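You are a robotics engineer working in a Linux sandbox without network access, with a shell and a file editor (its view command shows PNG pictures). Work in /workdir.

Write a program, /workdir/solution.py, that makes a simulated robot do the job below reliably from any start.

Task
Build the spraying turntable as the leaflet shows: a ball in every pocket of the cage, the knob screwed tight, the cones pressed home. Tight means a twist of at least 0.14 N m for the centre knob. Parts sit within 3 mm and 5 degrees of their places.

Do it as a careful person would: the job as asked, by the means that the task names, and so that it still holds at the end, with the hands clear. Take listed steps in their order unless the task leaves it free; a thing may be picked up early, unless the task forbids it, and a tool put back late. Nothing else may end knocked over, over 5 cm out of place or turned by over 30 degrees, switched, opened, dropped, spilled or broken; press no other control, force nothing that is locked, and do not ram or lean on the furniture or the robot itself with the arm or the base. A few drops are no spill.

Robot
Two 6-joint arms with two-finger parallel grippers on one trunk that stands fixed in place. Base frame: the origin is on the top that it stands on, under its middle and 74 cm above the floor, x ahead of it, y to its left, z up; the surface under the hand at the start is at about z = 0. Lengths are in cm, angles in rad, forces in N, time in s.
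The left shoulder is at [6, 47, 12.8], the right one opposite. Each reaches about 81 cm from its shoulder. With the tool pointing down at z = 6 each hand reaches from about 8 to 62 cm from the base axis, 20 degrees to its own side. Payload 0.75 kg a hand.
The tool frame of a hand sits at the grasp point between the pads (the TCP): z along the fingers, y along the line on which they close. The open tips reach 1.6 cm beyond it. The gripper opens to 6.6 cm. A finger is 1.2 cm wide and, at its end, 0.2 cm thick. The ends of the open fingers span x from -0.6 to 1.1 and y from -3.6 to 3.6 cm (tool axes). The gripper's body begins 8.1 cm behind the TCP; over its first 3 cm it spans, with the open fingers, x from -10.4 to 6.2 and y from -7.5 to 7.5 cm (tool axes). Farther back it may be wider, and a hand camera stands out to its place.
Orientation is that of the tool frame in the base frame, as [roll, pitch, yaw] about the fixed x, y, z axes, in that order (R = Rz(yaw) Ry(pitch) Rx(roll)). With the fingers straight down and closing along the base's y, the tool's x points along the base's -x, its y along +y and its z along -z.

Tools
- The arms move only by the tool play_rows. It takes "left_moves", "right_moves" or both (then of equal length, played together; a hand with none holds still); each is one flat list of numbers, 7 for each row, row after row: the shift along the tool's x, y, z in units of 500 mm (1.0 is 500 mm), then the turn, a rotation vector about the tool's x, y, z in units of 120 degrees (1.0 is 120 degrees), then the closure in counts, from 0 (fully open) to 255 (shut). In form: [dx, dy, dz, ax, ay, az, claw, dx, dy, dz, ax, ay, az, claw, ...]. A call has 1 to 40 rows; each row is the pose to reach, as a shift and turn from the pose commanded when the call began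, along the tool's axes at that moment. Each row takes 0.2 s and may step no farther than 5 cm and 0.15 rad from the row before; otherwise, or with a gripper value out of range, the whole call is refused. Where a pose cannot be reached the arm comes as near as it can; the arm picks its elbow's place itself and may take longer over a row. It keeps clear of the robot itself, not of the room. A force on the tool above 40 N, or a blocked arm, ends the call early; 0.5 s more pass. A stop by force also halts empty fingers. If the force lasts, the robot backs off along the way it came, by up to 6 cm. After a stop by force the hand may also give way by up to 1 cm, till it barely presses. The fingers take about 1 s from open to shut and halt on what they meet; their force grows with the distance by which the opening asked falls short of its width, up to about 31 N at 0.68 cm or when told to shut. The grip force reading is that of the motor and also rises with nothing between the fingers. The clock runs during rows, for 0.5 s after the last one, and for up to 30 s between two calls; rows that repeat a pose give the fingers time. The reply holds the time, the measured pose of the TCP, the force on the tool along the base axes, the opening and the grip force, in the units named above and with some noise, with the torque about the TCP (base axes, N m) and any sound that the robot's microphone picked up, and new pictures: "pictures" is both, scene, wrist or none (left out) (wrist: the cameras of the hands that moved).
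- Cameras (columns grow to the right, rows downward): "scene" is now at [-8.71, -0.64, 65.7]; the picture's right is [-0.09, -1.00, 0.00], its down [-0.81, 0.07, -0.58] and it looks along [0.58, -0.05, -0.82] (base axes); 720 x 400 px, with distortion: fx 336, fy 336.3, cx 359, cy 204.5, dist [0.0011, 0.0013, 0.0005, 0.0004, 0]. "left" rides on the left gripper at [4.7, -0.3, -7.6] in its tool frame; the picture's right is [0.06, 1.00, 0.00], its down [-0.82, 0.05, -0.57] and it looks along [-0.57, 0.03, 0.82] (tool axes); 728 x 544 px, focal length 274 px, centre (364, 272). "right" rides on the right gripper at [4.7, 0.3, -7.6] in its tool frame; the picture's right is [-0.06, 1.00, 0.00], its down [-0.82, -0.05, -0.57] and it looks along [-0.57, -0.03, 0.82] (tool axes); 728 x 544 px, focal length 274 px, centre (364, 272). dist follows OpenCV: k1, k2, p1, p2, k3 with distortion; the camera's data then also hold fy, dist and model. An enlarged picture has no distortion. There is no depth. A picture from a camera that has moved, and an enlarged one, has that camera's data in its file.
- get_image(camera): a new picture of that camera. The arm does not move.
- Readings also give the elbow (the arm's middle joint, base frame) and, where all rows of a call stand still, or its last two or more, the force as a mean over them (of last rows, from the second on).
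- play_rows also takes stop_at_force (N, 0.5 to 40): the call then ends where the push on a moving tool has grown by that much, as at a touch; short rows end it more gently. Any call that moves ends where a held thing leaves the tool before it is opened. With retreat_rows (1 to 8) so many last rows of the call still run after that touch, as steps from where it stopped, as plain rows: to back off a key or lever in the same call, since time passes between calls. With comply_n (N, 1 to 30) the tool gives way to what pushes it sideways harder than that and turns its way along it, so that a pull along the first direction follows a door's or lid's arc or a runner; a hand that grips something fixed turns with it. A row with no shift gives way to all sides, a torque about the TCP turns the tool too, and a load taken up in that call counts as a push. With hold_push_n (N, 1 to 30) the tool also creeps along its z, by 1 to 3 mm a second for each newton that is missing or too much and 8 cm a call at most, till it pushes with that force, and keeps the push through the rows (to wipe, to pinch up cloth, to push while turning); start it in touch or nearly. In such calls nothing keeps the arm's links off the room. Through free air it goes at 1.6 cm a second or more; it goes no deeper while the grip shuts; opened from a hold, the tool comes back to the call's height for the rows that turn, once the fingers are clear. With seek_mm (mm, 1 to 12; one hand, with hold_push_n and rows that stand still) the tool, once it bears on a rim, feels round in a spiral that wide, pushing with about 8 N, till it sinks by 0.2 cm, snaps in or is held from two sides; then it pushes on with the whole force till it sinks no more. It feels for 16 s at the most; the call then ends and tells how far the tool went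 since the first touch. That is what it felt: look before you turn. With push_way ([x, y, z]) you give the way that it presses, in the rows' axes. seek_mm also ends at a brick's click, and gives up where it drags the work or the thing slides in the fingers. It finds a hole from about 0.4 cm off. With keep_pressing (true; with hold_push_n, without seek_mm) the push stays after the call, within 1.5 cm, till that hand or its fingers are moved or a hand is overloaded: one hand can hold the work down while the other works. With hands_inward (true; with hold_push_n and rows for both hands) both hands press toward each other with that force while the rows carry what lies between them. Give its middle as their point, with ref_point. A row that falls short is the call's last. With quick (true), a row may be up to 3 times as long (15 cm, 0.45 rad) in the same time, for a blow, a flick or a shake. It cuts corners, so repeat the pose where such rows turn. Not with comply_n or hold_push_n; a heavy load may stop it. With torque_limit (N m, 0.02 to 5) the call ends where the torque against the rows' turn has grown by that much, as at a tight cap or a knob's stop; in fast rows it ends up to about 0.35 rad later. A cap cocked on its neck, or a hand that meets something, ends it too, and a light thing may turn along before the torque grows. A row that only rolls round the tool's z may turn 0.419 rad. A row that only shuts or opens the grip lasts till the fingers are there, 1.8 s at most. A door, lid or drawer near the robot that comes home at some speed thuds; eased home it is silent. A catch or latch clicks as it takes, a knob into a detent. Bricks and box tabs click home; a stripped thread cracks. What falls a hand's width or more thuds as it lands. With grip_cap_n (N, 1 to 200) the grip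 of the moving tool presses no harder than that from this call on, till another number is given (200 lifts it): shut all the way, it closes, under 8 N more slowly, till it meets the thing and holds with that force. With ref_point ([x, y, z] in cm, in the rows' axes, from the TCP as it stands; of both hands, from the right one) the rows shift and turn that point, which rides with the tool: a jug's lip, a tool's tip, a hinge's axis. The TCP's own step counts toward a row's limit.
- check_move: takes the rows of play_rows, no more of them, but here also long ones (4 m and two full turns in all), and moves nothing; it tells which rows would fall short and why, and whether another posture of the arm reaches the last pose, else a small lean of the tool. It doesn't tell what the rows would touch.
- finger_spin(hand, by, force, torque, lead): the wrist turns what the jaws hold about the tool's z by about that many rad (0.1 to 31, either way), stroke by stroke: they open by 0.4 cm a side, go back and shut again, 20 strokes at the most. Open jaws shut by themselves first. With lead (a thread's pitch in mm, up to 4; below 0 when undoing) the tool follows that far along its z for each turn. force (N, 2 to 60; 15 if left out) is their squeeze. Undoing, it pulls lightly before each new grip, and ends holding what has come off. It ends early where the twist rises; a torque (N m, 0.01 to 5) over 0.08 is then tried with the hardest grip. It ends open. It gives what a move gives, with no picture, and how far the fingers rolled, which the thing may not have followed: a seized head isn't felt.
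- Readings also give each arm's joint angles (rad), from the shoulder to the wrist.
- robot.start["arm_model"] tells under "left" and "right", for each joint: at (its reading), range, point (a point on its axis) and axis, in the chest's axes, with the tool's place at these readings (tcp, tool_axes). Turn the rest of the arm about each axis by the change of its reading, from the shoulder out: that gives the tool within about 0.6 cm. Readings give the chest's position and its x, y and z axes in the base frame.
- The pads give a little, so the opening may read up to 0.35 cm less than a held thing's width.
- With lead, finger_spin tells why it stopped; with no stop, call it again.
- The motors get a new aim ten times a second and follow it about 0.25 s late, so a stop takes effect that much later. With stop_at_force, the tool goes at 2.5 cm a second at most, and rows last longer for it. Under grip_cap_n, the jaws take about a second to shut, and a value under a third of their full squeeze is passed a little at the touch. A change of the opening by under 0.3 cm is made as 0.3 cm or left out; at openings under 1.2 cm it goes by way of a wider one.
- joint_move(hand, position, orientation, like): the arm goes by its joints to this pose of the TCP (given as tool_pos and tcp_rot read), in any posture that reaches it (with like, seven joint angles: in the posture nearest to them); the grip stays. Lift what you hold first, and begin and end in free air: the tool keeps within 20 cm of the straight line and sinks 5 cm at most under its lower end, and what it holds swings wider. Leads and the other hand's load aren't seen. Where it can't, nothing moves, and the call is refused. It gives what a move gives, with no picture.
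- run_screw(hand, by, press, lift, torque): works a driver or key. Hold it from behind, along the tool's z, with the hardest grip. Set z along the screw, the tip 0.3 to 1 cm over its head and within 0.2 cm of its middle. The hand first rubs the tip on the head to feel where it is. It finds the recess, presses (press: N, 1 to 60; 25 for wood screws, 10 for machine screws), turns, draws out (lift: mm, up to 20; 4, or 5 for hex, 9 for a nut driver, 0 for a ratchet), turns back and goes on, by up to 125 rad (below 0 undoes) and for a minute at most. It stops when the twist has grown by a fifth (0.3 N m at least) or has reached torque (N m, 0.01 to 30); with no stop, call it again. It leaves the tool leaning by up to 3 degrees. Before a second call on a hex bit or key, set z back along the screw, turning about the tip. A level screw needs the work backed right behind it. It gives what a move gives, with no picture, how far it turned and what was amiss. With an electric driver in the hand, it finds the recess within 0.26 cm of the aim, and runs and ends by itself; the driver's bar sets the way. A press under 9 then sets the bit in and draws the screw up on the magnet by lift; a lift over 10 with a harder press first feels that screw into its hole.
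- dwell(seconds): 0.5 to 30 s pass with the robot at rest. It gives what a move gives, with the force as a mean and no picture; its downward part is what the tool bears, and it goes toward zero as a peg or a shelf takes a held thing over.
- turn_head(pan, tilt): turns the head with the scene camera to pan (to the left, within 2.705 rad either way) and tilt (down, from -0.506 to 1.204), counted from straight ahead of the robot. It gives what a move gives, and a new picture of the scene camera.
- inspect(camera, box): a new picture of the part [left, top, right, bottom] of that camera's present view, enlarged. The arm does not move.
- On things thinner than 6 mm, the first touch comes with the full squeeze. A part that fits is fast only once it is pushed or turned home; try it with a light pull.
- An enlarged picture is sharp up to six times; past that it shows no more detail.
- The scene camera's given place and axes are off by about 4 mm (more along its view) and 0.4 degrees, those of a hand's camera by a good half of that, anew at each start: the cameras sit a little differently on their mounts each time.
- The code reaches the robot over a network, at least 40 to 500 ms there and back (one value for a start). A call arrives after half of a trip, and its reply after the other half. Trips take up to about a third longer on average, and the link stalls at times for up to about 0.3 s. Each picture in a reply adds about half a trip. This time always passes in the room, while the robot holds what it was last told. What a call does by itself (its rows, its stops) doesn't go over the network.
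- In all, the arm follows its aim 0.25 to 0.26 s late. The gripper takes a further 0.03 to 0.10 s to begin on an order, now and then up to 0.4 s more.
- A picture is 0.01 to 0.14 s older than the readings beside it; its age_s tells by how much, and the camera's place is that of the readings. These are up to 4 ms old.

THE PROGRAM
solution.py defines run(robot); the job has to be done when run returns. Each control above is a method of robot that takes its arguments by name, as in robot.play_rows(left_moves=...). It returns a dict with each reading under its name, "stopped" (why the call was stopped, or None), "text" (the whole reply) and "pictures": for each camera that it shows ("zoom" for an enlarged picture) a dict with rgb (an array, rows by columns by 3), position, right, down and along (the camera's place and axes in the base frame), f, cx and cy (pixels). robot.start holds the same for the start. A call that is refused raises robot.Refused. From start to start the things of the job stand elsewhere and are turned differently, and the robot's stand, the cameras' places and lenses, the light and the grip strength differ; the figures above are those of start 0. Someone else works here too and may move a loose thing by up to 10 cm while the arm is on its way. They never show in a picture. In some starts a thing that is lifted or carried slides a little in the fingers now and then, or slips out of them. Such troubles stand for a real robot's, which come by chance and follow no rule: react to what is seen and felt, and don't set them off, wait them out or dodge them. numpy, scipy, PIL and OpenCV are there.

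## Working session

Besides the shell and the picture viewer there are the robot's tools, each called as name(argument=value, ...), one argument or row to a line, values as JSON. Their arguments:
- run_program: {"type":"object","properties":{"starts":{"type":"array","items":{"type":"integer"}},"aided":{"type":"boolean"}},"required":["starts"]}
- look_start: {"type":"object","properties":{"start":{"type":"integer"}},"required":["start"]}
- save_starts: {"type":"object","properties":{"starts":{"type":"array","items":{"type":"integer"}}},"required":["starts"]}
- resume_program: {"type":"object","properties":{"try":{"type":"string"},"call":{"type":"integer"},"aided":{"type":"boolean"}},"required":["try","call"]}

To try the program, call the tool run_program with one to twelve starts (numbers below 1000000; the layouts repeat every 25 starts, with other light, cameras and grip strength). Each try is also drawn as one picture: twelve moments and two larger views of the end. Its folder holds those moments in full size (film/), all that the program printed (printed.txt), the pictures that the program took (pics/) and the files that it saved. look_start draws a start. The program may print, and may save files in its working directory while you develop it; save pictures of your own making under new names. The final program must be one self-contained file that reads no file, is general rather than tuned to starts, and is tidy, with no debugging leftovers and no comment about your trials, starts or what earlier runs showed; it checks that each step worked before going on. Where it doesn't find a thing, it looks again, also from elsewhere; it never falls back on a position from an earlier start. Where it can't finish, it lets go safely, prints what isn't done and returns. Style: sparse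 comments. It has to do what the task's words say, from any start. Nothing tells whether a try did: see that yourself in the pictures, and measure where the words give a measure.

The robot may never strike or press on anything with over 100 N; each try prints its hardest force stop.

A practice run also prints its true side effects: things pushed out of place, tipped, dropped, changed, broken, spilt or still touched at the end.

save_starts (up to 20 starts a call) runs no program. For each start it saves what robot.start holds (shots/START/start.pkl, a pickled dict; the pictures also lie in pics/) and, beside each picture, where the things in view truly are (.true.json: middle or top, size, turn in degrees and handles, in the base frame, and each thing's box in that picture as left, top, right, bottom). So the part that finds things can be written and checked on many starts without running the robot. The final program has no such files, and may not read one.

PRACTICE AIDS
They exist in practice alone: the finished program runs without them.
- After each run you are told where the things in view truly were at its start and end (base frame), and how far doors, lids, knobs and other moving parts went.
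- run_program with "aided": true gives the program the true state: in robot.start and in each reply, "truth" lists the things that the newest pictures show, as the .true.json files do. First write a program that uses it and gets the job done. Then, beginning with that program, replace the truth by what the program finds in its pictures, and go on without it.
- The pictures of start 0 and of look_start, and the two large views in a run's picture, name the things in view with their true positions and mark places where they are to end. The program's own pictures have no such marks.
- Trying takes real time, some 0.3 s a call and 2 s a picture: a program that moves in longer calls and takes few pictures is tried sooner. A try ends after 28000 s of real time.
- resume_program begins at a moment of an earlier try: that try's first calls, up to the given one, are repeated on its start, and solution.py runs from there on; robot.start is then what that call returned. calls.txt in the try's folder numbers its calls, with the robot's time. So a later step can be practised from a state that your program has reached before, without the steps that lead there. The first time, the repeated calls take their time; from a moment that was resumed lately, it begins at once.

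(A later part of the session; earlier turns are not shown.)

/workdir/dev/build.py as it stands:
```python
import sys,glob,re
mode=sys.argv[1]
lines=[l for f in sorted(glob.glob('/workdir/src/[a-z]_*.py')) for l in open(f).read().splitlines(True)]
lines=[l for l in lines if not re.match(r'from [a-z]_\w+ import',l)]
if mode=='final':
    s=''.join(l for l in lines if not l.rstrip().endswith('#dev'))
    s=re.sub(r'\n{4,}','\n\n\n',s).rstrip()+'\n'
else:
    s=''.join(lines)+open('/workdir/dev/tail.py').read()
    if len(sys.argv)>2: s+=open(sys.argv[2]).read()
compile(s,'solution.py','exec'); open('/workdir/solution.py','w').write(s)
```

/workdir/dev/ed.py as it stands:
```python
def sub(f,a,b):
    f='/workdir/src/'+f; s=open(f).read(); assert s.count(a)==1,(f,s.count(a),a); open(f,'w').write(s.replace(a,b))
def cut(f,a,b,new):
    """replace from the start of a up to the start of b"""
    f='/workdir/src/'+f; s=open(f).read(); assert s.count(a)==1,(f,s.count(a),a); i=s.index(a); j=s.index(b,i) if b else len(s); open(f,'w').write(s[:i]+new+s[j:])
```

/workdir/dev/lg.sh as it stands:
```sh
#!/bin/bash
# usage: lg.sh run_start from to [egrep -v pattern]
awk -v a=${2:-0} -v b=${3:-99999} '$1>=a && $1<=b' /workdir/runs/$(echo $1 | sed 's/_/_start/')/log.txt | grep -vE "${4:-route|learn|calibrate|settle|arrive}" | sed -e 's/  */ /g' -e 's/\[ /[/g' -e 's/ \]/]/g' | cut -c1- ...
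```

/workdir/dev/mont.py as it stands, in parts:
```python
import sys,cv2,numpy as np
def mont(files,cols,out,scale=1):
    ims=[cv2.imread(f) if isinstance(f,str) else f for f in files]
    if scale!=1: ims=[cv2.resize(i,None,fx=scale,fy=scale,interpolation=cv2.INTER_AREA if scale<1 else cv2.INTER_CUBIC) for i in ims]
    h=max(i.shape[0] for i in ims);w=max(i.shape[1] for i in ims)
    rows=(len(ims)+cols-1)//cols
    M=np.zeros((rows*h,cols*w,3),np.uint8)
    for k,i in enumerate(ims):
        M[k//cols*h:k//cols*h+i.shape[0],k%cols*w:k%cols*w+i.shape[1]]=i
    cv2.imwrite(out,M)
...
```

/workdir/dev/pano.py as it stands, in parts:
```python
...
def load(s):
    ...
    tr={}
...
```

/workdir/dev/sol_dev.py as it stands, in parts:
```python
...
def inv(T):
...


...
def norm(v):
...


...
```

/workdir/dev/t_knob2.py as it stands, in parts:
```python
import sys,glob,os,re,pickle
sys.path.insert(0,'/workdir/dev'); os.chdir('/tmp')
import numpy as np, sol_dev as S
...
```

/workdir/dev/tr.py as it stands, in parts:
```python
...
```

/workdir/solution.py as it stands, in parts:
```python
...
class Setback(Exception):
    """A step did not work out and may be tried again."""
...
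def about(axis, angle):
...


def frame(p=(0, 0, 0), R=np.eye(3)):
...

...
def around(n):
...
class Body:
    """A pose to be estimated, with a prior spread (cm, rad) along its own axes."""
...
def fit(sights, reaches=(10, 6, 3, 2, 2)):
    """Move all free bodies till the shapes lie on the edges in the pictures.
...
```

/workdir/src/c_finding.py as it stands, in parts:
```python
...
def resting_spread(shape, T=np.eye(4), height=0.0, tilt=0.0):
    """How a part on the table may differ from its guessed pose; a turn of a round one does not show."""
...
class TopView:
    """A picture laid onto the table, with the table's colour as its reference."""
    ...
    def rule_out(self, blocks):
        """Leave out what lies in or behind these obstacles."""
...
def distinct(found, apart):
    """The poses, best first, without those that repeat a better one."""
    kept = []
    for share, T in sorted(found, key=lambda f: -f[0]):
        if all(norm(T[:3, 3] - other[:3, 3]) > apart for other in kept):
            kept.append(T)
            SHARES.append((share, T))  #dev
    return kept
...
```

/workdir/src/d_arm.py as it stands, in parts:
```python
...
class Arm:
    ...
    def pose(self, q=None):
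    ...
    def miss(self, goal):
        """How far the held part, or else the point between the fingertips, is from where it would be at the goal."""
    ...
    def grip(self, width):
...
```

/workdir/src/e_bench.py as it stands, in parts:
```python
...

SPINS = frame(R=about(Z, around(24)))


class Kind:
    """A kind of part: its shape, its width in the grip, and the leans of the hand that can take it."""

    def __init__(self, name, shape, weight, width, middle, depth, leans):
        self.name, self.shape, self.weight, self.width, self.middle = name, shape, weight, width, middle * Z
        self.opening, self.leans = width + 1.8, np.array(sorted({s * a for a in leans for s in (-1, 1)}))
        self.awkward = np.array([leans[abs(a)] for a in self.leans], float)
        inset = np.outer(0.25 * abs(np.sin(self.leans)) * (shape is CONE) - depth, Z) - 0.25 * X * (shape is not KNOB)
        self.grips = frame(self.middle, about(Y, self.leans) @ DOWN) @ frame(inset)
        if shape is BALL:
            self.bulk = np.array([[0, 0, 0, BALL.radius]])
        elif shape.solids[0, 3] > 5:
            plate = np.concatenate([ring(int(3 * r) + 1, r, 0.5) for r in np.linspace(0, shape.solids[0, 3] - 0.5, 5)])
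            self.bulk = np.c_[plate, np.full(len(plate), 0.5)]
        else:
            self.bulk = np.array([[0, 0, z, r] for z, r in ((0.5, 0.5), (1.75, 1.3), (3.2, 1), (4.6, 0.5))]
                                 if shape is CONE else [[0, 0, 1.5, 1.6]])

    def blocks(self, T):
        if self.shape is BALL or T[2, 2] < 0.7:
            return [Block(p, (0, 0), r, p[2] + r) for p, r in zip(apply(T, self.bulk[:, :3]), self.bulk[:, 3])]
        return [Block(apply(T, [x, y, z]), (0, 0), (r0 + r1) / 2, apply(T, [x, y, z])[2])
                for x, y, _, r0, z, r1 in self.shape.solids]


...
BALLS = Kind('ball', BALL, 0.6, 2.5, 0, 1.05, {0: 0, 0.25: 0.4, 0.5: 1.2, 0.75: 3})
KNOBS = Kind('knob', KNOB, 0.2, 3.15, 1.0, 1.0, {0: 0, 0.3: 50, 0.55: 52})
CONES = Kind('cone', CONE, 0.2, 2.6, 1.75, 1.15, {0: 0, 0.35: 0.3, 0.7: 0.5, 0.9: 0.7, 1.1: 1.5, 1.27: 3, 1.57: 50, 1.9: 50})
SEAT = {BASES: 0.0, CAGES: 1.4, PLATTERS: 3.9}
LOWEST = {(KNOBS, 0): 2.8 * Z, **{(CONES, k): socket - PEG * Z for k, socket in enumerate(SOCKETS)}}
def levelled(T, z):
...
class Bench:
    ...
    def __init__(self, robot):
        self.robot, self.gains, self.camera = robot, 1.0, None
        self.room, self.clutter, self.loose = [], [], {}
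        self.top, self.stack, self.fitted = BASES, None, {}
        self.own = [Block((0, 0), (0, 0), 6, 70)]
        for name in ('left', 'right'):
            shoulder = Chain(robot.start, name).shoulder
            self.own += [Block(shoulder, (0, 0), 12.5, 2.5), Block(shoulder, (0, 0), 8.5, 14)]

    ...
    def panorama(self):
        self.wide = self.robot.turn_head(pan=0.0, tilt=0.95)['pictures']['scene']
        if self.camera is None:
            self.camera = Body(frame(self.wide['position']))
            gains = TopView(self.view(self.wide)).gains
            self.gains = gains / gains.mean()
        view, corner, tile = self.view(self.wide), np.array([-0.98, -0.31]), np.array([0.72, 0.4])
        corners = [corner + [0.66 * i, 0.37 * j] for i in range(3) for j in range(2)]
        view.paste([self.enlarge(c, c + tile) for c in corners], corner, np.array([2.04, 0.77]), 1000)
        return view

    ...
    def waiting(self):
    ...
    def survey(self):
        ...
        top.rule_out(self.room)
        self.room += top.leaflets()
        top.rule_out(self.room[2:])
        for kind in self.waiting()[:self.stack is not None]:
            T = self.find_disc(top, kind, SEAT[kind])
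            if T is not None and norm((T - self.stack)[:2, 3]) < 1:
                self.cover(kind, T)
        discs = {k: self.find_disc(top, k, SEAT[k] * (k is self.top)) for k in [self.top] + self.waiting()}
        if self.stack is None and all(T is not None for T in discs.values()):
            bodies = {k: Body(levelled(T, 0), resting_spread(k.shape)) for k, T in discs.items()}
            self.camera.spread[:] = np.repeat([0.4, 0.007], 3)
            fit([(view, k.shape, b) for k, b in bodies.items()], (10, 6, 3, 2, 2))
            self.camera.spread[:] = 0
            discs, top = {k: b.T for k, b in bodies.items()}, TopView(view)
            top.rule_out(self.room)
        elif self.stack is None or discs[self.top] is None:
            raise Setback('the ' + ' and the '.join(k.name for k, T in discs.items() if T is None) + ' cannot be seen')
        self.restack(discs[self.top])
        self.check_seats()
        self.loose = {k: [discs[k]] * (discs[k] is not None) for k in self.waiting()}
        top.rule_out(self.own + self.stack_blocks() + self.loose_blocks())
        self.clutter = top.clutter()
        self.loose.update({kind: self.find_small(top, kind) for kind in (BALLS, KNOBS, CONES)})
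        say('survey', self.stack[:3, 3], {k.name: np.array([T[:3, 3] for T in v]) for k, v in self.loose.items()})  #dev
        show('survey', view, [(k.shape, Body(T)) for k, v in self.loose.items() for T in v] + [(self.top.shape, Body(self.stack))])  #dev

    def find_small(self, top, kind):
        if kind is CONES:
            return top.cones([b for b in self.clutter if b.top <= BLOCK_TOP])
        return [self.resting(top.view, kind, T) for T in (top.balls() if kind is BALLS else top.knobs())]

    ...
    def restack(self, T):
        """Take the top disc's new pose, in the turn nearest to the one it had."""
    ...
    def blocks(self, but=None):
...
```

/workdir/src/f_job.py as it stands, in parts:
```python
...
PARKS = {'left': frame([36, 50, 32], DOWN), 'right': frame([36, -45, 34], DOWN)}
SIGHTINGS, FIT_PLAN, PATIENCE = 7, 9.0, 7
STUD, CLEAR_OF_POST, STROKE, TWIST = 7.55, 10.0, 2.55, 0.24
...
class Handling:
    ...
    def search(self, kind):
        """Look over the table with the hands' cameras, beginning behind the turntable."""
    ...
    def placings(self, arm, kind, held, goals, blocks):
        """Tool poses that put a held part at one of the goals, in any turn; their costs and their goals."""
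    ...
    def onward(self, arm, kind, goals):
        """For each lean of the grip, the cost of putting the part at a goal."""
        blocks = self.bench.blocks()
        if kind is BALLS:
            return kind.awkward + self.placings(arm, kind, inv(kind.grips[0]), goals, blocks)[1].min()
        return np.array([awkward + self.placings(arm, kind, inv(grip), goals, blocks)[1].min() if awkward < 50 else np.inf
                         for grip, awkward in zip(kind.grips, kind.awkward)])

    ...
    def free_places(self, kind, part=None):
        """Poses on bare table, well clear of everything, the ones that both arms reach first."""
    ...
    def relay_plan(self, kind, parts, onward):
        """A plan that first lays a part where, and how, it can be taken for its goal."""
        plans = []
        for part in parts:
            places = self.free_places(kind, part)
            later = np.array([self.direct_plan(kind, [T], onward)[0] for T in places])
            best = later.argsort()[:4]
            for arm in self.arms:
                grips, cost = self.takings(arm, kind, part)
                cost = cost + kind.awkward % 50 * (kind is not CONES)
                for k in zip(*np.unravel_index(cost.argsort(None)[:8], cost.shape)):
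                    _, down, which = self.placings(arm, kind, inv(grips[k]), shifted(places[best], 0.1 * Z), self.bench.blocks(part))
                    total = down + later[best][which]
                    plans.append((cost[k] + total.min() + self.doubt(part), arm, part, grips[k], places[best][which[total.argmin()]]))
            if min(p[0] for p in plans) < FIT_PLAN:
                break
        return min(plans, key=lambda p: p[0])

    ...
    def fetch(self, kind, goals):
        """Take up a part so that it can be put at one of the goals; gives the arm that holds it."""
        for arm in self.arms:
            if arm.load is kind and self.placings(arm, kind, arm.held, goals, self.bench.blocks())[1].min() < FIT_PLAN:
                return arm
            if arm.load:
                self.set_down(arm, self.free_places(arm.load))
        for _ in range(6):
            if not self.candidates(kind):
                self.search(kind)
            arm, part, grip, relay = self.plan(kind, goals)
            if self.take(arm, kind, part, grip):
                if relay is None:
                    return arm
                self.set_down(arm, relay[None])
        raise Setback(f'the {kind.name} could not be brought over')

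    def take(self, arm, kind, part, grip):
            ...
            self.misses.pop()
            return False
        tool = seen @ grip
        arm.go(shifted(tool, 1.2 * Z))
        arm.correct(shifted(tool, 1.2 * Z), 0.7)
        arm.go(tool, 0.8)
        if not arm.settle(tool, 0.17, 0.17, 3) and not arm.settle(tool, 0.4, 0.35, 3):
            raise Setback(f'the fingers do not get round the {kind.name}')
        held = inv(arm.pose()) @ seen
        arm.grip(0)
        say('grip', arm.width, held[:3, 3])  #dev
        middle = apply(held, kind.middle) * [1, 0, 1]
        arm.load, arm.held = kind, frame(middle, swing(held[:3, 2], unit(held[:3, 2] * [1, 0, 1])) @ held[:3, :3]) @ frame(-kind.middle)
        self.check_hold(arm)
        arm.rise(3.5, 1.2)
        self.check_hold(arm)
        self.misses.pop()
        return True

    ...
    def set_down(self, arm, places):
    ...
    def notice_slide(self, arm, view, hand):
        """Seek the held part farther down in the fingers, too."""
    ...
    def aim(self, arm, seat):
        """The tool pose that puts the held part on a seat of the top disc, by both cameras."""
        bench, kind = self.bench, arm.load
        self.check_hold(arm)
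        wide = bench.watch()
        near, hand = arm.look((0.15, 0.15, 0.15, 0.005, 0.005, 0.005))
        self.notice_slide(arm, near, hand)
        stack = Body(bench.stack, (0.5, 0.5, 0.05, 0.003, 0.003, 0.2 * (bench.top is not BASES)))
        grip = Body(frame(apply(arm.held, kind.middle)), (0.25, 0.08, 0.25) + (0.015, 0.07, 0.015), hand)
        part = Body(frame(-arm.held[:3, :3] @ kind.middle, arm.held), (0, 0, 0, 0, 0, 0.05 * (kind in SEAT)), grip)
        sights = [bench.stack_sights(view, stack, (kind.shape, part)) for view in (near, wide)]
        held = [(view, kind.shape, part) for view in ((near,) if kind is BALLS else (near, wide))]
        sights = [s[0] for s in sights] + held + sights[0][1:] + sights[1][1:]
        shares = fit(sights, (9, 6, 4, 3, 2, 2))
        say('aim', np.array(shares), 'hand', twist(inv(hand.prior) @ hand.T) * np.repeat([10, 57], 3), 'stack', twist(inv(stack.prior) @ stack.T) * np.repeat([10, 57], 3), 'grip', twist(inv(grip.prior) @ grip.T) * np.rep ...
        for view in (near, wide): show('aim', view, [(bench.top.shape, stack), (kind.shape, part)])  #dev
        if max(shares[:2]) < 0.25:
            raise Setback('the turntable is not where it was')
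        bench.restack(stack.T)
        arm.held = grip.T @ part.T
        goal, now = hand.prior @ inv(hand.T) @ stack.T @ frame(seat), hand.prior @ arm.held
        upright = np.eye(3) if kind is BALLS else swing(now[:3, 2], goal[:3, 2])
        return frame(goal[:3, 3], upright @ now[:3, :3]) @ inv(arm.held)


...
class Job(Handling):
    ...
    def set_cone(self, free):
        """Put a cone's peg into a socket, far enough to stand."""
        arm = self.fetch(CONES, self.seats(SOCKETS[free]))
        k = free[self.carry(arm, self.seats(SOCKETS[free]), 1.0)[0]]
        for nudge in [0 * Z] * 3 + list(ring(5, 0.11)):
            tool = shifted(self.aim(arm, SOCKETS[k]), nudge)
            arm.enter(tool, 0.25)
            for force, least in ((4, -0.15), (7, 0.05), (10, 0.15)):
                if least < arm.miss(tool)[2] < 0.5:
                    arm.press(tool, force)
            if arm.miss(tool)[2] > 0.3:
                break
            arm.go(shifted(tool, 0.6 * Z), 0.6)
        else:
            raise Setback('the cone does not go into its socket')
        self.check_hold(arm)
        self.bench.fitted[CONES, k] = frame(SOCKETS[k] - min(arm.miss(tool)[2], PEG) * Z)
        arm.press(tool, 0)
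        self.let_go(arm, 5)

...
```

```bash
cd /workdir && W=200 dev/lg.sh 035_57 350 392 "route|arrive|settle"; python3 dev/tr.py 035_57 353 392 right "paint cone" | grep play | cut -c1-170
```

```text
351 disc platter 0.80 [31.84 -0.96 3.9]
352 watch 0.82 [0.13 0.09 0. 0. 0. -0.02]
352 seat knob 0 0.91 [0.19 -0.05 -0.04] 0.9910533 57.986122
352 seat cone 0 0.00 [0. 0. 0.] 0.9733541 215.76082
352 seat cone 1 0.00 [0. 0. 0.] 0.97771525 222.75766
352 seat cone 2 0.00 [0. 0. 0.] 0.97547776 224.3277
352 seat cone 3 0.00 [0. 0. 0.] 0.9772756 216.6175
352 survey [31.85 -0.96 3.9] {'ball': array([], dtype=float64), 'knob': array([], dtype=float64), 'cone': array([[49.61, -22.34, 0.65], [50.37, -10.88, 1.3], [54.1 , -46.34, 1.3], [60.14, -33.6 , 1.3]
352 ===== the cones pressed home clock 523.90 real 546.86
352 ===== cone clock 523.90 real 546.86
352 plan cone 0.68 right [49.61 -22.34 0.65] lean 0.00 False
354 cone seen 0.95 [0.02 -0.06 -0.08] [0. 0. 1.] [0. 0. 1.]
357 grip 2.45 [0.33 0.08 2.99]
358 carry 0.00 0 [0. 0. -1.]
360 watch 0.79 [-0.12 -0.06 0. 0. 0. -0.01]
361 aim [0.43 0.84 0.75 0.04] hand [-0.14 0.8 0.02 0.09 0.01 0.11] stack [-0.18 -0.08 0.25 0.01 -0.12 0.01] grip [-2.55 -0.22 0.41 -0.2 1.63 0.]
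364 hover [0.08 -0.65 -2.58]
365 enter 0.20 [-0.29 1.23 2.13] [-1.4 -3.8 1.2]
366 enter 0.55 [-0.21 1.58 3.24] [-2.7 -3.4 4.7]
367 press 4 [-0.1 -1.2 7.7] [-0.47 1.15 3.37] [2.04 2.33 -4.59 -0.11 1.94 2.19] 2.45 
368 press 7 [2.6 3. 13.6] [-1. 0.47 3.38] [2.53 1.44 -2.64 -1.15 3.64 0.79] 2.45 
369 press 10 [1.5 1.4 16.] [-0.55 1.32 3.57] [1.93 0.77 -1.96 0.92 -1.09 -3.05] 2.45 
370 press 0 [3. 3.5 6.8] [-0.8 0.86 3.08] [1.88 1.35 -0.75 0.68 -0.49 4.89] 2.45 
372 ===== cone clock 557.00 real 585.16
372 come over 0.03 right lean 0.00
374 watch 0.81 [0.28 0.36 -0. -0. 0. 0.47]
377 SETBACK the cone is not between the fingers 
377 ===== round clock 562.80 real 588.96
388 disc platter 0.81 [31.84 -0.95 3.9]
389 watch 0.83 [0.11 0.08 0. 0. 0. 0.01]
389 seat knob 0 0.91 [0.22 -0.19 -0.06] 0.99014443 57.739853
389 seat cone 0 0.00 [0. 0. 0.] 0.9679538 202.15341
389 seat cone 1 0.00 [0. 0. 0.] 0.9732967 223.69025
389 seat cone 2 0.01 [0.15 -0.07 8.15] 0.9754137 222.8064
389 seat cone 3 0.00 [0. 0. 0.] 0.9762329 212.62506
389 survey [31.86 -0.95 3.9] {'ball': array([], dtype=float64), 'knob': array([], dtype=float64), 'cone': array([[50.37, -10.88, 1.3], [54.1 , -46.33, 1.3], [60.14, -33.6 , 1.3]])}
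389 ===== the cones pressed home clock 571.70 real 601.70
389 ===== cone clock 571.70 real 601.70
389 plan cone 1.53 right [54.1 -46.33 1.3] lean 0.70 False
391 cone seen 1.00 [-0.1 -0.09 -0.03] [-0.07 1. 0.] [-0.07 1. 0.]
353 play_ 12 531.0 [ 49.5 -21.6   8.6] 4.39 [-8.7, -5.4, -0.6] [([49.7, -22.4, 3.3], 0)]  
355 play_ 4 532.6 [ 50.  -21.8   5. ] 4.39 [1.7, 2.3, 2.9] [([49.7, -22.4, 3.3], 0)]  
356 play_ 3 533.9 [ 49.9 -21.7   3.5] 4.39 [1.7, 1.0, 2.9] [([49.7, -22.4, 3.3], 0)]  
357 play_ 1 535.0 [ 49.8 -21.8   3.3] 2.45 [-0.3, 0.4, 5.5] [([49.7, -22.4, 3.3], 0)]  
358 play_ 6 536.9 [ 49.5 -21.9   6.4] 2.45 [-0.1, 0.1, -6.1] [([49.5, -22.4, 6.3], 0)]  
359 play_ 8 539.1 [37.6 -3.5  9.9] 2.45 [2.9, 3.8, 3.5] [([37.7, -4.2, 9.8], 0)]  
362 play_ 4 541.2 [37.8 -3.8  9.3] 2.45 [10.3, 14.1, -0.1] [([37.9, -4.6, 9.2], 2)]  
363 play_ 2 542.2 [37.6 -3.7  9.4] 2.45 [9.9, 13.7, 0.0] [([37.7, -4.5, 9.2], 2)]  
364 play_ 2 543.2 [37.6 -3.8  9.3] 2.45 [10.0, 13.9, 0.3] [([37.7, -4.5, 9.1], 2)]  
365 play_ 7 545.2 [37.7 -3.9  8.8] 2.45 [-1.4, -3.8, 1.2] [([37.8, -4.7, 8.6], 2)]  
366 play_ 4 546.6 [37.7 -4.   8.7] 2.45 [-2.7, -3.4, 4.7] [([37.8, -4.7, 8.6], 2)]  
367 play_ 6 548.4 [37.7 -3.9  8.7] 2.45 [-0.1, -1.2, 7.7] [([37.8, -4.7, 8.5], 2)]  
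368 play_ 6 550.2 [37.7 -3.9  8.7] 2.45 [2.6, 3.0, 13.6] [([37.8, -4.6, 8.5], 2)]  
369 play_ 6 552.0 [37.7 -3.9  8.6] 2.45 [1.5, 1.4, 16.0] [([37.8, -4.7, 8.5], 2)]  
370 play_ 8 554.2 [37.7 -3.9  8.7] 2.45 [3.0, 3.5, 6.8] [([37.8, -4.7, 8.5], 2)]  
371 play_ 1 555.2 [37.7 -3.9  8.7] 3.74 [-0.8, -1.5, 1.9] [([38.5, -0.1, 6.0], 112)]  
372 play_ 6 557.0 [37.6 -4.  13.4] 3.74 [0.4, 0.1, -4.7] [([38.5, -0.1, 6.0], 112)]  
373 play_ 2 558.0 [37.5 -3.6 13.8] 4.44 [-9.0, -12.9, -5.0] [([38.5, -0.1, 6.0], 112)]  
375 play_ 4 559.9 [37.9 -3.5 10.2] 4.44 [1.7, 2.9, 4.1] [([38.5, -0.1, 6.0], 112)]  
376 play_ 4 561.3 [37.7 -3.4  8.5] 4.44 [1.8, 1.7, 4.0] [([38.5, -0.1, 6.0], 112)]  
377 play_ 1 562.8 [37.7 -3.5  8.4] 0.0 [-0.7, -1.8, 1.9] [([38.5, -0.1, 6.0], 112)]  
378 play_ 2 563.8 [37.7 -3.5  8.3] 0.0 [0.5, -0.8, 2.1] [([38.5, -0.1, 6.0], 112)]  
379 play_ 1 565.2 [37.7 -3.5  8.3] 1.21 [-0.6, -1.8, 2.7] [([38.5, -0.1, 6.0], 112)]  
380 play_ 5 566.8 [37.6 -3.6 10. ] 1.21 [1.1, 1.9, -5.6] [([38.5, -0.1, 6.0], 112)]  
381 play_ 16 570.6 [ 36.  -45.   33.6] 1.21 [-7.1, -0.5, -7.7] [([53.9, -43.7, 1.3], 90)]  
390 play_ 15 579.8 [ 53.9 -41.2   6.3] 4.4 [-10.6, -4.0, 1.8] [([53.9, -43.7, 1.3], 90)]  
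392 play_ 4 581.6 [ 54.4 -43.5   3.7] 4.4 [2.0, 1.2, 2.3] [([53.9, -43.7, 1.3], 90)]  
```

```bash
cd /workdir && cat > dev/t_depth.py <<'EOF'
import sys,glob,re,pickle,numpy as np
def things(r):
    T=r.get('truth') or []; return T['things'] if isinstance(T,dict) else T
for run in sorted(sum([glob.glob('/workdir/runs/%s_*'%a) for a in sys.argv[1:]],[])):
    L=pickle.load(open(run+'/log.pkl','rb')); lines=open(run+'/log.txt').read().splitlines(); mode='';out=[];side='';tries=0
    for i,l in enumerate(lines):
        w=l.split()
        if w[1]=='plan': mode=w[2]; side=w[4]; tries=0
        if w[1]=='come': mode=''
        if w[1]=='aim': tries+=1
        if w[1]=='press' and w[2]=='0' and mode=='cone':
            n=int(w[0])-1; d=float(re.findall(r'\[([^\]]*)\]',lines[i-1])[1 if 'press' in lines[i-1] else 0].split()[2]); r=L[n][2]; p=np.array(r[side+'_tool_pos'])
            c=min([t['centre'] for t in things(r) if 'paint cone' in t['name']] or [[0,0,0]],key=lambda c:np.linalg.norm(c-p))
            out.append('%.1f/%.1f(%d,F%s)'%(d,(8.55-c[2])*10,tries,lines[i-1].split()[2]))
    print(run[-11:],' '.join(out))
EOF
python3 dev/t_depth.py 035 034 031
```

```text
031_start15 6.3/5.5(1,F7) 5.0/5.5(7,F10) 5.0/4.5(2,F4) 5.2/5.5(2,F7)
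/031_start2 5.6/4.5(1,F7) 6.0/5.5(1,F7) 5.5/6.5(1,F7) 5.5/5.5(1,F7)
031_start21 9.0/9.5(1,F10) 5.0/2.5(1,F0.55) 5.7/6.5(1,F7) 5.4/4.5(1,F7)
031_start24 5.8/4.5(1,F4) 5.5/5.5(1,F7) 5.8/4.5(4,F7) 5.0/5.5(1,F10)
/031_start6 5.8/5.5(1,F7) 5.1/5.5(1,F10) 5.1/4.5(1,F4) 5.2/6.5(4,F7)
/031_start9 5.1/4.5(1,F4) 5.1/4.5(1,F4) 5.6/6.5(1,F10) 5.5/5.5(1,F7)
/034_start0 5.0/5.5(1,F7) 6.9/5.5(3,F7) 6.3/5.5(2,F7) 5.0/4.5(1,F7)
/034_start1 5.8/5.5(1,F7) 6.3/6.5(1,F7) 5.2/5.5(4,F7) 5.8/5.5(1,F7)
034_start10 6.0/5.5(1,F10) 6.3/5.5(1,F10) 5.2/5.5(1,F7) 5.4/4.5(1,F7)
034_start13 5.7/5.5(1,F7) 6.2/6.5(1,F10) 5.1/4.5(1,F7) 6.1/4.5(1,F7)
034_start14 6.0/6.5(8,F7) 5.2/4.5(1,F4) 5.3/3.5(1,F4) 6.1/5.5(1,F7)
034_start16 
034_start17 
034_start18 5.5/5.5(1,F7) 5.1/5.5(2,F10) 5.1/5.5(1,F7) 5.7/5.5(1,F10)
034_start19 6.2/5.5(2,F4) 6.2/4.5(2,F7) 6.1/5.5(2,F4) 5.8/5.5(1,F10)
034_start20 5.2/5.5(1,F7) 6.2/5.5(1,F7) 5.3/5.5(3,F7) 6.6/5.5(3,F7)
034_start22 5.5/5.5(1,F7) 5.6/5.5(2,F10) 5.3/6.5(8,F10) 5.6/4.5(14,F7)
/034_start4 9.2/10.5(1,F10) 5.1/4.5(1,F4) 6.2/6.5(1,F7) 5.1/5.5(2,F10)
035_start23 5.2/5.5(1,F7) 5.1/5.5(1,F7) 5.3/5.5(1,F7) 3.8/5.5(1,F10)
035_start39 5.4/5.5(8,F7) 5.7/4.5(1,F7) 6.5/3.5(1,F4) 5.8/4.5(1,F7)
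035_start40 6.0/5.5(1,F7) 6.3/6.5(1,F10) 6.3/5.5(1,F7) 5.5/5.5(1,F10)
035_start41 5.8/5.5(1,F7) 5.2/5.5(1,F7) 5.8/5.5(1,F7) 5.8/5.5(1,F10)
035_start42 6.5/5.5(1,F4) 5.2/4.5(1,F7) 5.2/6.5(1,F10) 5.4/5.5(1,F10)
035_start47 5.6/5.5(1,F7) 5.0/5.5(1,F7) 5.5/5.5(1,F10) 5.1/4.5(1,F7)
035_start53 5.3/5.5(1,F10) 5.2/4.5(1,F7) 5.2/5.5(1,F7) 5.4/4.5(1,F7)
035_start55 5.7/4.5(2,F4) 5.1/5.5(2,F7) 6.0/6.5(4,F10) 5.1/4.5(1,F4)
035_start57 3.6/0.5(1,F10) 6.1/5.5(1,F10) 6.0/6.5(1,F10) 6.1/6.5(1,F10) 5.2/4.5(2,F7)
035_start58 6.2/4.5(1,F4) 5.5/5.5(1,F7) 5.7/5.5(8,F7) 5.1/5.5(1,F7)
035_start61 5.7/4.5(1,F4) 5.1/5.5(1,F10) 5.3/4.5(1,F7) 5.6/4.5(2,F7)
035_start62 6.9/5.5(1,F7) 5.2/4.5(1,F7) 6.3/6.5(1,F10) 5.8/6.5(1,F10)
```

```bash
cd /workdir && cat > dev/t_close.py <<'EOF'
import sys,glob,re,pickle,numpy as np
from scipy.spatial.transform import Rotation
np.set_printoptions(precision=1,suppress=True,linewidth=200)
rows={}
for run in sorted(sum([glob.glob('/workdir/runs/%s_*'%a) for a in sys.argv[1:]],[])):
    L=pickle.load(open(run+'/log.pkl','rb')); lines=open(run+'/log.txt').read().splitlines(); cur=None
    for i,l in enumerate(lines):
        w=l.split()
        if w[1]=='plan': kind=w[2]; side=w[4]; cur=None
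        if w[1]=='grip':
            n=int(w[0]); a,b=L[n-1][2],L[n][2]
            R=Rotation.from_euler('xyz',b[side+'_tcp_rot']).as_matrix()
            cur=10*R.T@(np.array(b[side+'_tool_pos'])-a[side+'_tool_pos'])
        if w[1]=='aim' and cur is not None:
            g=np.array(re.findall(r'\[([^\]]*)\]',l)[3].split(),float); rows.setdefault(kind,[]).append(np.r_[cur,g[:3]]); cur=None
for k,v in rows.items():
    v=np.array(v); print(k,len(v),'move mean',v[:,:3].mean(0),'sd',v[:,:3].std(0),'aim corr mean',v[:,3:].mean(0),'sd',v[:,3:].std(0),'corr x %.2f z %.2f'%(np.corrcoef(v[:,0],v[:,3])[0,1],np.corrcoef(v[:,2],v[:,5])[0,1]))
EOF
python3 dev/t_close.py 035 034 031
```

```text
cage 29 move mean [0.3 0.1 0.8] sd [0.6 0.5 0.7] aim corr mean [-0.4  0.  -0.6] sd [0.5 0.2 0.7] corr x -0.44 z -0.84
ball 232 move mean [0.1 0.1 0.8] sd [0.7 0.6 1.2] aim corr mean [-0.3  0.  -0.2] sd [1.1 0.2 1.1] corr x -0.20 z -0.63
platter 29 move mean [ 0.2 -0.1  0.7] sd [0.4 0.4 0.4] aim corr mean [-0.1 -0.  -0.4] sd [0.5 0.2 0.8] corr x -0.26 z -0.45
knob 28 move mean [0. 0. 1.] sd [0.6 0.5 0.9] aim corr mean [-0.3 -0.1 -0.6] sd [0.7 0.2 0.8] corr x -0.78 z -0.93
cone 113 move mean [-0.  -0.   0.5] sd [0.7 0.7 0.7] aim corr mean [-0.1 -0.1 -0.4] sd [0.9 0.2 0.9] corr x -0.72 z -0.58
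```

```bash
cd /workdir && python3 dev/mont.py dev/m1.png 2 0.9 runs/035_start41/seen/453_*take.jpg runs/035_start55/seen/345_*take.jpg && python3 dev/tr.py 035_41 450 466 right "paint cone" | grep -E "play|get" | cut -c1-150;  W=200 dev/lg.sh 035_41 450 470 "route|arrive|settle|seat|survey"; python3 - <<'EOF'
import pickle,glob,numpy as np
for run in sorted(glob.glob('/workdir/runs/03[145]_*')):
    L=pickle.load(open(run+'/log.pkl','rb')); last={}
    for i,(n,k,r) in enumerate(L):
        T=r.get('truth') or []; T=T['things'] if isinstance(T,dict) else T
        for t in T:
            if t['name'] in('cone block','ball board','turntable base','turntable leaflet','knob block','black mini drawer'):
                c=np.array(t['centre'])
                if t['name'] in last and np.linalg.norm(c-last[t['name']])>0.25: print(run[-11:],i,t['name'],last[t['name']],c)
                last[t['name']]=c
EOF
```

```text
450 play_ 1 675.2 [35.5 -5.6  7.3] 4.45 [-3.5, -3.9, -1.4] [([35.4, -5.1, 7.6], 1)]  
451 play_ 6 677.0 [35.4 -5.7 12.1] 4.45 [-0.1, -1.3, -5.3] [([35.4, -5.1, 7.6], 1)]  
452 play_ 14 682.5 [ 49.3 -20.1   7.7] 4.45 [0.7, 1.5, 3.8] [([41.4, -19.1, 1.2], 112)]  
453 get_i   [ 49.3 -20.1   7.7]   [([41.4, -19.1, 1.2], 112)]  
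454 play_ 6 684.7 [ 49.4 -20.2  10.3] 4.45 [0.2, 0.9, -5.9] [([41.4, -19.1, 1.2], 112)]  
455 play_ 12 687.8 [ 36.  -44.9  34. ] 4.45 [-0.4, 0.1, -5.0] [([55.6, -36.5, 1.3], 90)]  
464 play_ 26 701.4 [ 54.7 -37.2   7. ] 4.45 [-0.2, -0.2, 3.1] [([55.6, -36.5, 1.3], 90)]  
465 get_i   [ 54.7 -37.2   7. ]   [([55.6, -36.5, 1.3], 90)]  
466 play_ 4 703.3 [ 55.6 -36.4   3. ] 4.45 [-7.4, -1.0, 2.0] [([55.6, -36.5, 1.3], 90)]  
451 ===== cone clock 677.00 real 719.95
451 relay 17.78 1.67
451 plan cone 1.67 right [48.12 -20.19 1.3] lean 1.90 [14.09 -3.1 1.3]
453 cone seen 0.26 [0.08 0.49 0.85] [0.76 -0.52 -0.38] [0.97 -0.24 0.]
453 SETBACK the cone is not where it was 
453 ===== round clock 682.50 real 725.48
462 disc platter 0.72 [31.79 -11.22 3.9]
463 watch 0.81 [0.14 0.07 0. 0. 0. 0.02]
463 ===== the cones pressed home clock 689.10 real 736.90
463 ===== cone clock 689.10 real 736.90
463 relay 17.09 16.42
463 plan cone 17.09 right [58.2 -36.51 1.3] lean 1.10 False
465 cone seen 0.97 [-0.1 0. -0.03] [-1. -0.07 0.] [-1. -0.08 0.]
```

```bash
cd /workdir && python3 - <<'EOF'
import sys; sys.path.insert(0,'/workdir/dev')
from ed import *
sub('f_job.py',"""        held = inv(arm.pose()) @ seen
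        arm.grip(0)
""","""        arm.grip(0)
        held = inv(arm.pose()) @ seen
""")
sub('f_job.py',"            if arm.miss(tool)[2] > 0.3:\n","            if arm.miss(tool)[2] > 0.44:\n")
sub('f_job.py',"        self.notice_slide(arm, near, hand)\n","        if kind is not BALLS:\n            self.notice_slide(arm, near, hand)\n")
EOF
ls runs/035_start42; python3 - <<'EOF'
import pickle,glob,numpy as np
for run in sorted(glob.glob('/workdir/runs/035_*')):
    L=pickle.load(open(run+'/log.pkl','rb')); o=[];kn=[]
    for i,(n,k,r) in enumerate(L):
        T=r.get('truth') or []; T=T['things'] if isinstance(T,dict) else T
        for t in T:
            if t['name']=='turntable base':
                y=t.get('turn',t.get('yaw'))
                if not o or abs(y-o[-1][1])>1: o.append((i,y))
                last=i
            if t['name']=='centre knob': kn=t
    print(run[-7:],o,last)
print(kn)
EOF
```

```text
calls.txt
film
film.png
log.pkl
log.txt
pics
printed.txt
seen
solution.py
state
start23 [(0, -90.0)] 517
start39 [(0, -90.0)] 595
start40 [(0, -90.0)] 505
start41 [(0, -90.0)] 552
start42 [(11, -90.0)] 510
start47 [(0, -90.0)] 522
start53 [(0, -90.0)] 501
start55 [(0, -90.0)] 554
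start57 [(0, -90.0)] 557
start58 [(0, -90.0)] 549
start61 [(0, -90.0)] 525
start62 [(11, -90.0)] 520
{'name': 'centre knob', 'centre': [27.0, -1.0, 7.6], 'size': [3.2, 3.1, 1.8], 'yaw': 180.0, 'tilt': 0, 'foot_top_z': [6.7, 8.5]}
```

```bash
cd /workdir && python3 - <<'EOF'
import pickle,glob,numpy as np
for run in sorted(glob.glob('/workdir/runs/035_*'))[:8]:
    L=pickle.load(open(run+'/log.pkl','rb')); o=[]
    tw={int(l.split()[0]):l.split()[3] for l in open(run+'/log.txt') if l.split()[1]=='twist'}
    for i,(n,k,r) in enumerate(L):
        if i<min(tw)-4: continue
        T=r.get('truth') or []; T=T['things'] if isinstance(T,dict) else T
        for t in T:
            if t['name']=='centre knob' and (not o or t['yaw']!=o[-1][1] or i in tw): o.append((i,t['yaw'],tw.get(i,'')))
    print(run[-7:],' '.join('%d:%d%s'%(i,y,'(%s)'%t if t else '') for i,y,t in o))
EOF
```

```text
start23 314:163 315:43 318:43(0.06) 319:41 320:41(0.13) 321:40 322:40(0.20) 323:37 324:37(0.19) 325:36 326:36(0.25) 327:34 328:34(0.29)
start39 342:38 343:-87 346:-87(0.06) 347:-89 348:-89(0.13) 349:-90 350:-90(0.16) 351:-92 352:-92(0.15) 353:-93 354:-93(0.18) 355:-95 356:-95(0.22) 357:-97 358:-97(0.20) 359:-98 360:-98(0.33)
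start40 332:66 333:-58 336:-58(0.08) 337:-59 338:-59(0.14) 339:-61 340:-61(0.23) 341:-63 342:-63(0.29) 344:-62
start41 349:47 350:-58 353:-58(0.15) 354:-60 355:-60(0.17) 356:-62 357:-62(0.18) 358:-64 359:-64(0.18) 360:-65 361:-65(0.22) 362:-67 363:-67(0.16) 364:-68 365:-68(0.20) 366:-69 367:-69(0.20) 368:-70 369:-70(0.28) 370:-72 371:-72(0.25)
start42 326:166 327:51 330:51(0.13) 331:49 332:49(0.20) 333:48 334:47(0.16) 335:46 336:46(0.20) 337:44 338:44(0.19) 339:42 340:42(0.18) 341:40 342:40(0.22) 344:40(0.47)
start47 319:178 320:57 322:56 323:56(0.13) 324:55 325:55(0.16) 326:53 327:53(0.14) 328:52 329:52(0.15) 330:51 331:51(0.15) 333:51(0.21) 334:49 335:49(0.24) 336:47 337:47(0.27)
start53 324:-162 325:76 328:76(0.14) 329:74 330:74(0.19) 331:72 332:72(0.22) 333:70 334:70(0.23) 335:69 336:69(0.23) 337:67 338:67(0.18) 339:65 340:65(0.28) 341:63 342:63(0.27)
start55 308:19 309:-107 310:-106 311:-107 312:-107(0.13) 313:-108 314:-108(0.11) 315:-109 316:-109(0.12) 317:-111 318:-111(0.13) 319:-112 320:-112(0.16) 321:-114 322:-114(0.22) 323:-116 324:-116(0.26) 325:-118 326:-118(0.18) 327:-120 328:-120(0.22) 329:-122 330:-122(0.27)
```

```bash
cd /workdir && cat > dev/t_tries.py <<'EOF'
import sys,glob,re,pickle,numpy as np
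np.set_printoptions(precision=1,suppress=True,linewidth=200)
def things(r):
    T=r.get('truth') or []; return T['things'] if isinstance(T,dict) else T
for run in sorted(sum([glob.glob('/workdir/runs/%s*'%a) for a in sys.argv[1:]],[])):
    L=pickle.load(open(run+'/log.pkl','rb')); lines=open(run+'/log.txt').read().splitlines(); mode='';side='';rows=[]
    for i,l in enumerate(lines):
        w=l.split()
        if w[1] in('plan','come'):
            if len(rows)>2: print(run[-11:],head); [print('    ',r) for r in rows]
            rows=[]; mode=w[2]; side=w[4]; head=l[:80]
        if w[1]=='carry': head+=' | '+l[:40]
        if mode=='cone' and w[1]=='aim': rows.append(w[0]+' '+re.findall(r'\[[^\]]*\]',l)[0][:22])
        if mode=='cone' and rows and (w[1]=='enter' or w[1]=='press' and w[2]!='0'):
            n=int(w[0]); r=L[n][2]; p=np.array(r[side+'_tool_pos']); m=np.array(re.findall(r'\[([^\]]*)\]',l)[w[1]=='press'].split(),float)
            c=min([t for t in things(r) if 'paint cone' in t['name']] or [{'centre':[0,0,0],'tilt':0}],key=lambda t:np.linalg.norm(t['centre']-p))
            rows[-1]=rows[-1].split(' :: ')[0]+' :: %s %s miss %s true %s tilt %s'%(w[1],w[2],m,c['centre'],c['tilt'])
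    print(run[-11:],'end',[t['centre'][:2] for t in things(L[-2][2]) if 'paint cone' in t['name']]) if 0 else 0
EOF
python3 dev/t_tries.py 035_start39 035_start58 035_start55
```

```text
035_start39 373 plan cone 1.53 right [ 21. -24.4 1.3] lean 0.90 False | 379 carry 0.00 2 [ 0.38 -0.68 -0.62]
     382 [0.63 0.34 0.77 0. ] :: press 4 miss [-1.7 -1.4 -0.5] true [25.5, -8.8, 8.5] tilt 1
     390 [0.62 0.36 0.79 0. ] :: press 4 miss [-1.7 -2.9 -0.2] true [25.5, -8.6, 8.5] tilt 1
     402 [0.64 0.36 0.76 0. ] :: press 4 miss [-1.1 -2.5  0.2] true [25.6, -8.3, 8.5] tilt 1
     411 [0.65 0.35 0.73 0. ] :: press 4 miss [-1.  -2.2  0. ] true [25.8, -8.1, 8.5] tilt 1
     419 [0.64 0.35 0.76 0. ] :: press 4 miss [-0.3 -0.7  0.1] true [25.7, -8.0, 8.5] tilt 0
     431 [0.64 0.36 0.76 0. ] :: press 4 miss [-0.6  0.1 -0.4] true [25.6, -8.1, 8.5] tilt 0
     443 [0.64 0.36 0.78 0. ] :: press 4 miss [-0.6 -1.5 -0.1] true [25.6, -8.1, 8.5] tilt 1
     455 [0.62 0.37 0.71 0. ] :: press 7 miss [-1.4 -0.9  5.4] true [25.8, -8.2, 8.0] tilt 1
035_start55 445 plan cone 3.71 right [ 59.8 -38.4 2.16] lean 1.10 False | 455 carry 0.00 1 [ 0.77 0.45 -0.45]
     458 [0.59 0.66 0.9 0.61 0. :: press 10 miss [ 0.7 -3.5  2.3] true [25.3, 1.0, 8.5] tilt 1
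     472 [0.57 0.66 0.88 0.6 0. :: press 4 miss [ 1.2 -1.4  0.1] true [25.3, 1.0, 8.5] tilt 0
     484 [0.56 0.66 0.87 0.6 0. :: press 4 miss [ 0.9 -1.2 -1.2] true [25.3, 1.1, 8.5] tilt 1
     496 [0.55 0.65 0.88 0.64 0 :: press 10 miss [ 0.5 -1.6  6. ] true [25.5, 1.0, 7.9] tilt 1
035_start58 414 plan cone 0.91 right [44.95 -2.61 1.3 ] lean 0.90 False | 423 carry 0.00 0 [ 0.76 -0.18 -0.62]
     426 [0.56 0.34 0.66 0.39 0 :: press 4 miss [-1.2  1.   0.1] true [33.6, 5.5, 8.5] tilt 2
     435 [0.55 0.33 0.67 0.3 0. :: press 4 miss [-1.4 -0.8  0. ] true [33.7, 5.7, 8.5] tilt 2
     447 [0.53 0.32 0.68 0.14 0 :: enter 0.85 miss [-0.4 -0.3 -1.9] true [33.9, 5.5, 8.5] tilt 4
     456 [0.54 0.36 0.68 0.23 0 :: press 4 miss [-0.5 -0.6  0.4] true [33.9, 5.6, 8.5] tilt 3
     464 [0.55 0.34 0.62 0.25 0 :: press 4 miss [-1.9 -0.9  0.2] true [34.0, 5.7, 8.5] tilt 2
     473 [0.51 0.33 0.69 0.27 0 :: press 4 miss [-1.5  0.4 -0.3] true [33.9, 5.6, 8.5] tilt 3
     480 [0.49 0.33 0.57 0.29 0 :: press 4 miss [-2.2 -0.6 -1.2] true [34.1, 5.5, 8.5] tilt 3
     492 [0.47 0.32 0.67 0.27 0 :: press 7 miss [-1.6 -0.6  5.7] true [34.2, 5.5, 8.0] tilt 1
```

```bash
cd /workdir && cat > /tmp/e3.py <<'EOF'
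import sys; sys.path.insert(0,'/workdir/dev')
from ed import *
cut('e_bench.py',"        if self.stack is None and all(T is not None","        self.restack(discs[self.top])","""        discs = {kind: T for kind, T in discs.items() if T is not None}
        if self.top not in discs:
            self.pans.append(self.pans.pop(0))
            raise Setback(f'the {self.top.name} cannot be seen')
        if self.stack is None:
            discs, top = self.align_camera(view, discs), TopView(view)
            top.rule_out(self.room)
""")
sub('e_bench.py',"        discs, top = self.align_camera(view, discs), TopView(view)\n","        discs = self.align_camera(view, discs)\n            top = TopView(view)\n")
sub('e_bench.py',"{k: [discs[k]] * (discs[k] is not None) for k in self.waiting()}","{k: [discs[k]] if k in discs else [] for k in self.waiting()}")
sub('e_bench.py',"    def find_small(self, top, kind):",'''    def align_camera(self, view, discs):
        """Correct the camera's given pose by the discs that lie flat on the table; gives their poses then."""
        bodies = {k: Body(levelled(T, 0), resting_spread(k.shape)) for k, T in discs.items()}
        self.camera.spread[:] = np.repeat([0.4, 0.007], 3)
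        fit([(view, k.shape, body) for k, body in bodies.items()])
        self.camera.spread[:] = 0
        return {k: body.T for k, body in bodies.items()}

    def find_small(self, top, kind):''')
sub('e_bench.py',"turn_head(pan=0.0, tilt=0.95)","turn_head(pan=self.pans[0], tilt=0.95)")
sub('e_bench.py',"        self.robot, self.gains, self.camera = robot, 1.0, None\n","        self.robot, self.gains, self.camera, self.pans = robot, 1.0, None, [0.0, -0.25, 0.25]\n")
cut('f_job.py',"            if arm.load is kind and self.placings(","        for _ in range(6):","""            if arm.load:
                aside = self.free_places(arm.load)
                onward, back = (self.placings(arm, arm.load, arm.held, g, self.bench.blocks())[1].min() for g in (goals, aside))
                if arm.load is kind and onward < max(FIT_PLAN, back):
                    return arm
                self.set_down(arm, aside)
""")
sub('e_bench.py',"SPINS = frame(R=about(Z, around(24)))\n","SPINS = frame(R=about(Z, around(24)))\nRELAY_ONLY = 50\n")
sub('e_bench.py','''    """A kind of part: its shape, its width in the grip, and the leans of the hand that can take it."""''','''    """A kind of part: its shape, its width in the grip, and how awkward each lean of the hand is on it.

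    A lean that costs RELAY_ONLY or more can fetch the part but cannot fit it.
    """''')
sub('e_bench.py',"{0: 0, 0.3: 50, 0.55: 52}","{0: 0, 0.3: RELAY_ONLY, 0.55: RELAY_ONLY + 2}")
sub('e_bench.py',"1.75, 1.15, {0: 0, 0.35: 0.3, 0.7: 0.5, 0.9: 0.7, 1.1: 1.5, 1.27: 3, 1.57: 50, 1.9: 50})","1.75, 1.15,\n             {0: 0, 0.35: 0.3, 0.7: 0.5, 0.9: 0.7, 1.1: 1.5, 1.27: 3, 1.57: RELAY_ONLY, 1.9: RELAY_ONLY})")
sub('f_job.py',"""        return np.array([awkward + self.placings(arm, kind, inv(grip), goals, blocks)[1].min() if awkward < 50 else np.inf
                         for grip, awkward in zip(kind.grips, kind.awkward)])""","""        return np.array([awkward + self.placings(arm, kind, inv(grip), goals, blocks)[1].min()
                         if awkward < RELAY_ONLY else np.inf for grip, awkward in zip(kind.grips, kind.awkward)])""")
sub('f_job.py',"kind.awkward % 50 *","kind.awkward % RELAY_ONLY *")
sub('f_job.py',"SIGHTINGS, FIT_PLAN, PATIENCE = 7, 9.0, 7","SIGHTINGS, PATIENCE = 7, 7\nFIT_PLAN, UNFIT_PLAN = 9.0, 45.0")
s=open('/workdir/src/f_job.py').read(); print(s.count('> 45:')); open('/workdir/src/f_job.py','w').write(s.replace('> 45:','> UNFIT_PLAN:'))
sub('c_finding.py',"    for share, T in sorted(found, key=lambda f: -f[0]):","    for _, T in sorted(found, key=lambda f: -f[0]):")
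sub('c_finding.py',"SHARES.append((share, T))","SHARES.append((_, T))")
EOF
python3 /tmp/e3.py && python3 dev/build.py final && python3 - <<'EOF'
import ast,re,collections
s=open('/workdir/solution.py').read(); t=ast.parse(s)
names=collections.Counter(re.findall(r'[A-Za-z_]\w*',s))
for n in ast.walk(t):
    if isinstance(n,(ast.FunctionDef,ast.ClassDef)) and names[n.name]<2: print('unused def',n.name)
    if isinstance(n,(ast.Import,ast.ImportFrom)):
        for a in n.names:
            if names[a.asname or a.name]<2: print('unused import',a.name)
    if isinstance(n,ast.Name) and isinstance(n.ctx,ast.Store) and names[n.id]<2: print('unused name',n.id)
    if isinstance(n,ast.Attribute) and isinstance(n.ctx,ast.Store) and names[n.attr]<2: print('unused attr',n.attr)
    if isinstance(n,ast.FunctionDef):
        st={x.id for x in ast.walk(n) if isinstance(x,ast.Name) and isinstance(x.ctx,ast.Store)}|{a.arg for a in n.args.args}
        ld={x.id for x in ast.walk(n) if isinstance(x,ast.Name) and isinstance(x.ctx,ast.Load)}
        if st-ld-{'_','self'}: print(n.name,'unused locals',st-ld-{'_','self'})
L=s.splitlines(); print(len(L),'lines; longest',max(map(len,L)),'over 130:',[i+1 for i,l in enumerate(L) if len(l)>130])
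print([l for l in L if re.search(r'\b(say|show|mark|open)\(',l)])
EOF
```

```text
3
unused import ndimage
unused def run
knobs unused locals {'b'}
1687 lines; longest 139 over 130: [456, 463, 1314, 1327, 1329, 1390]
[]
```

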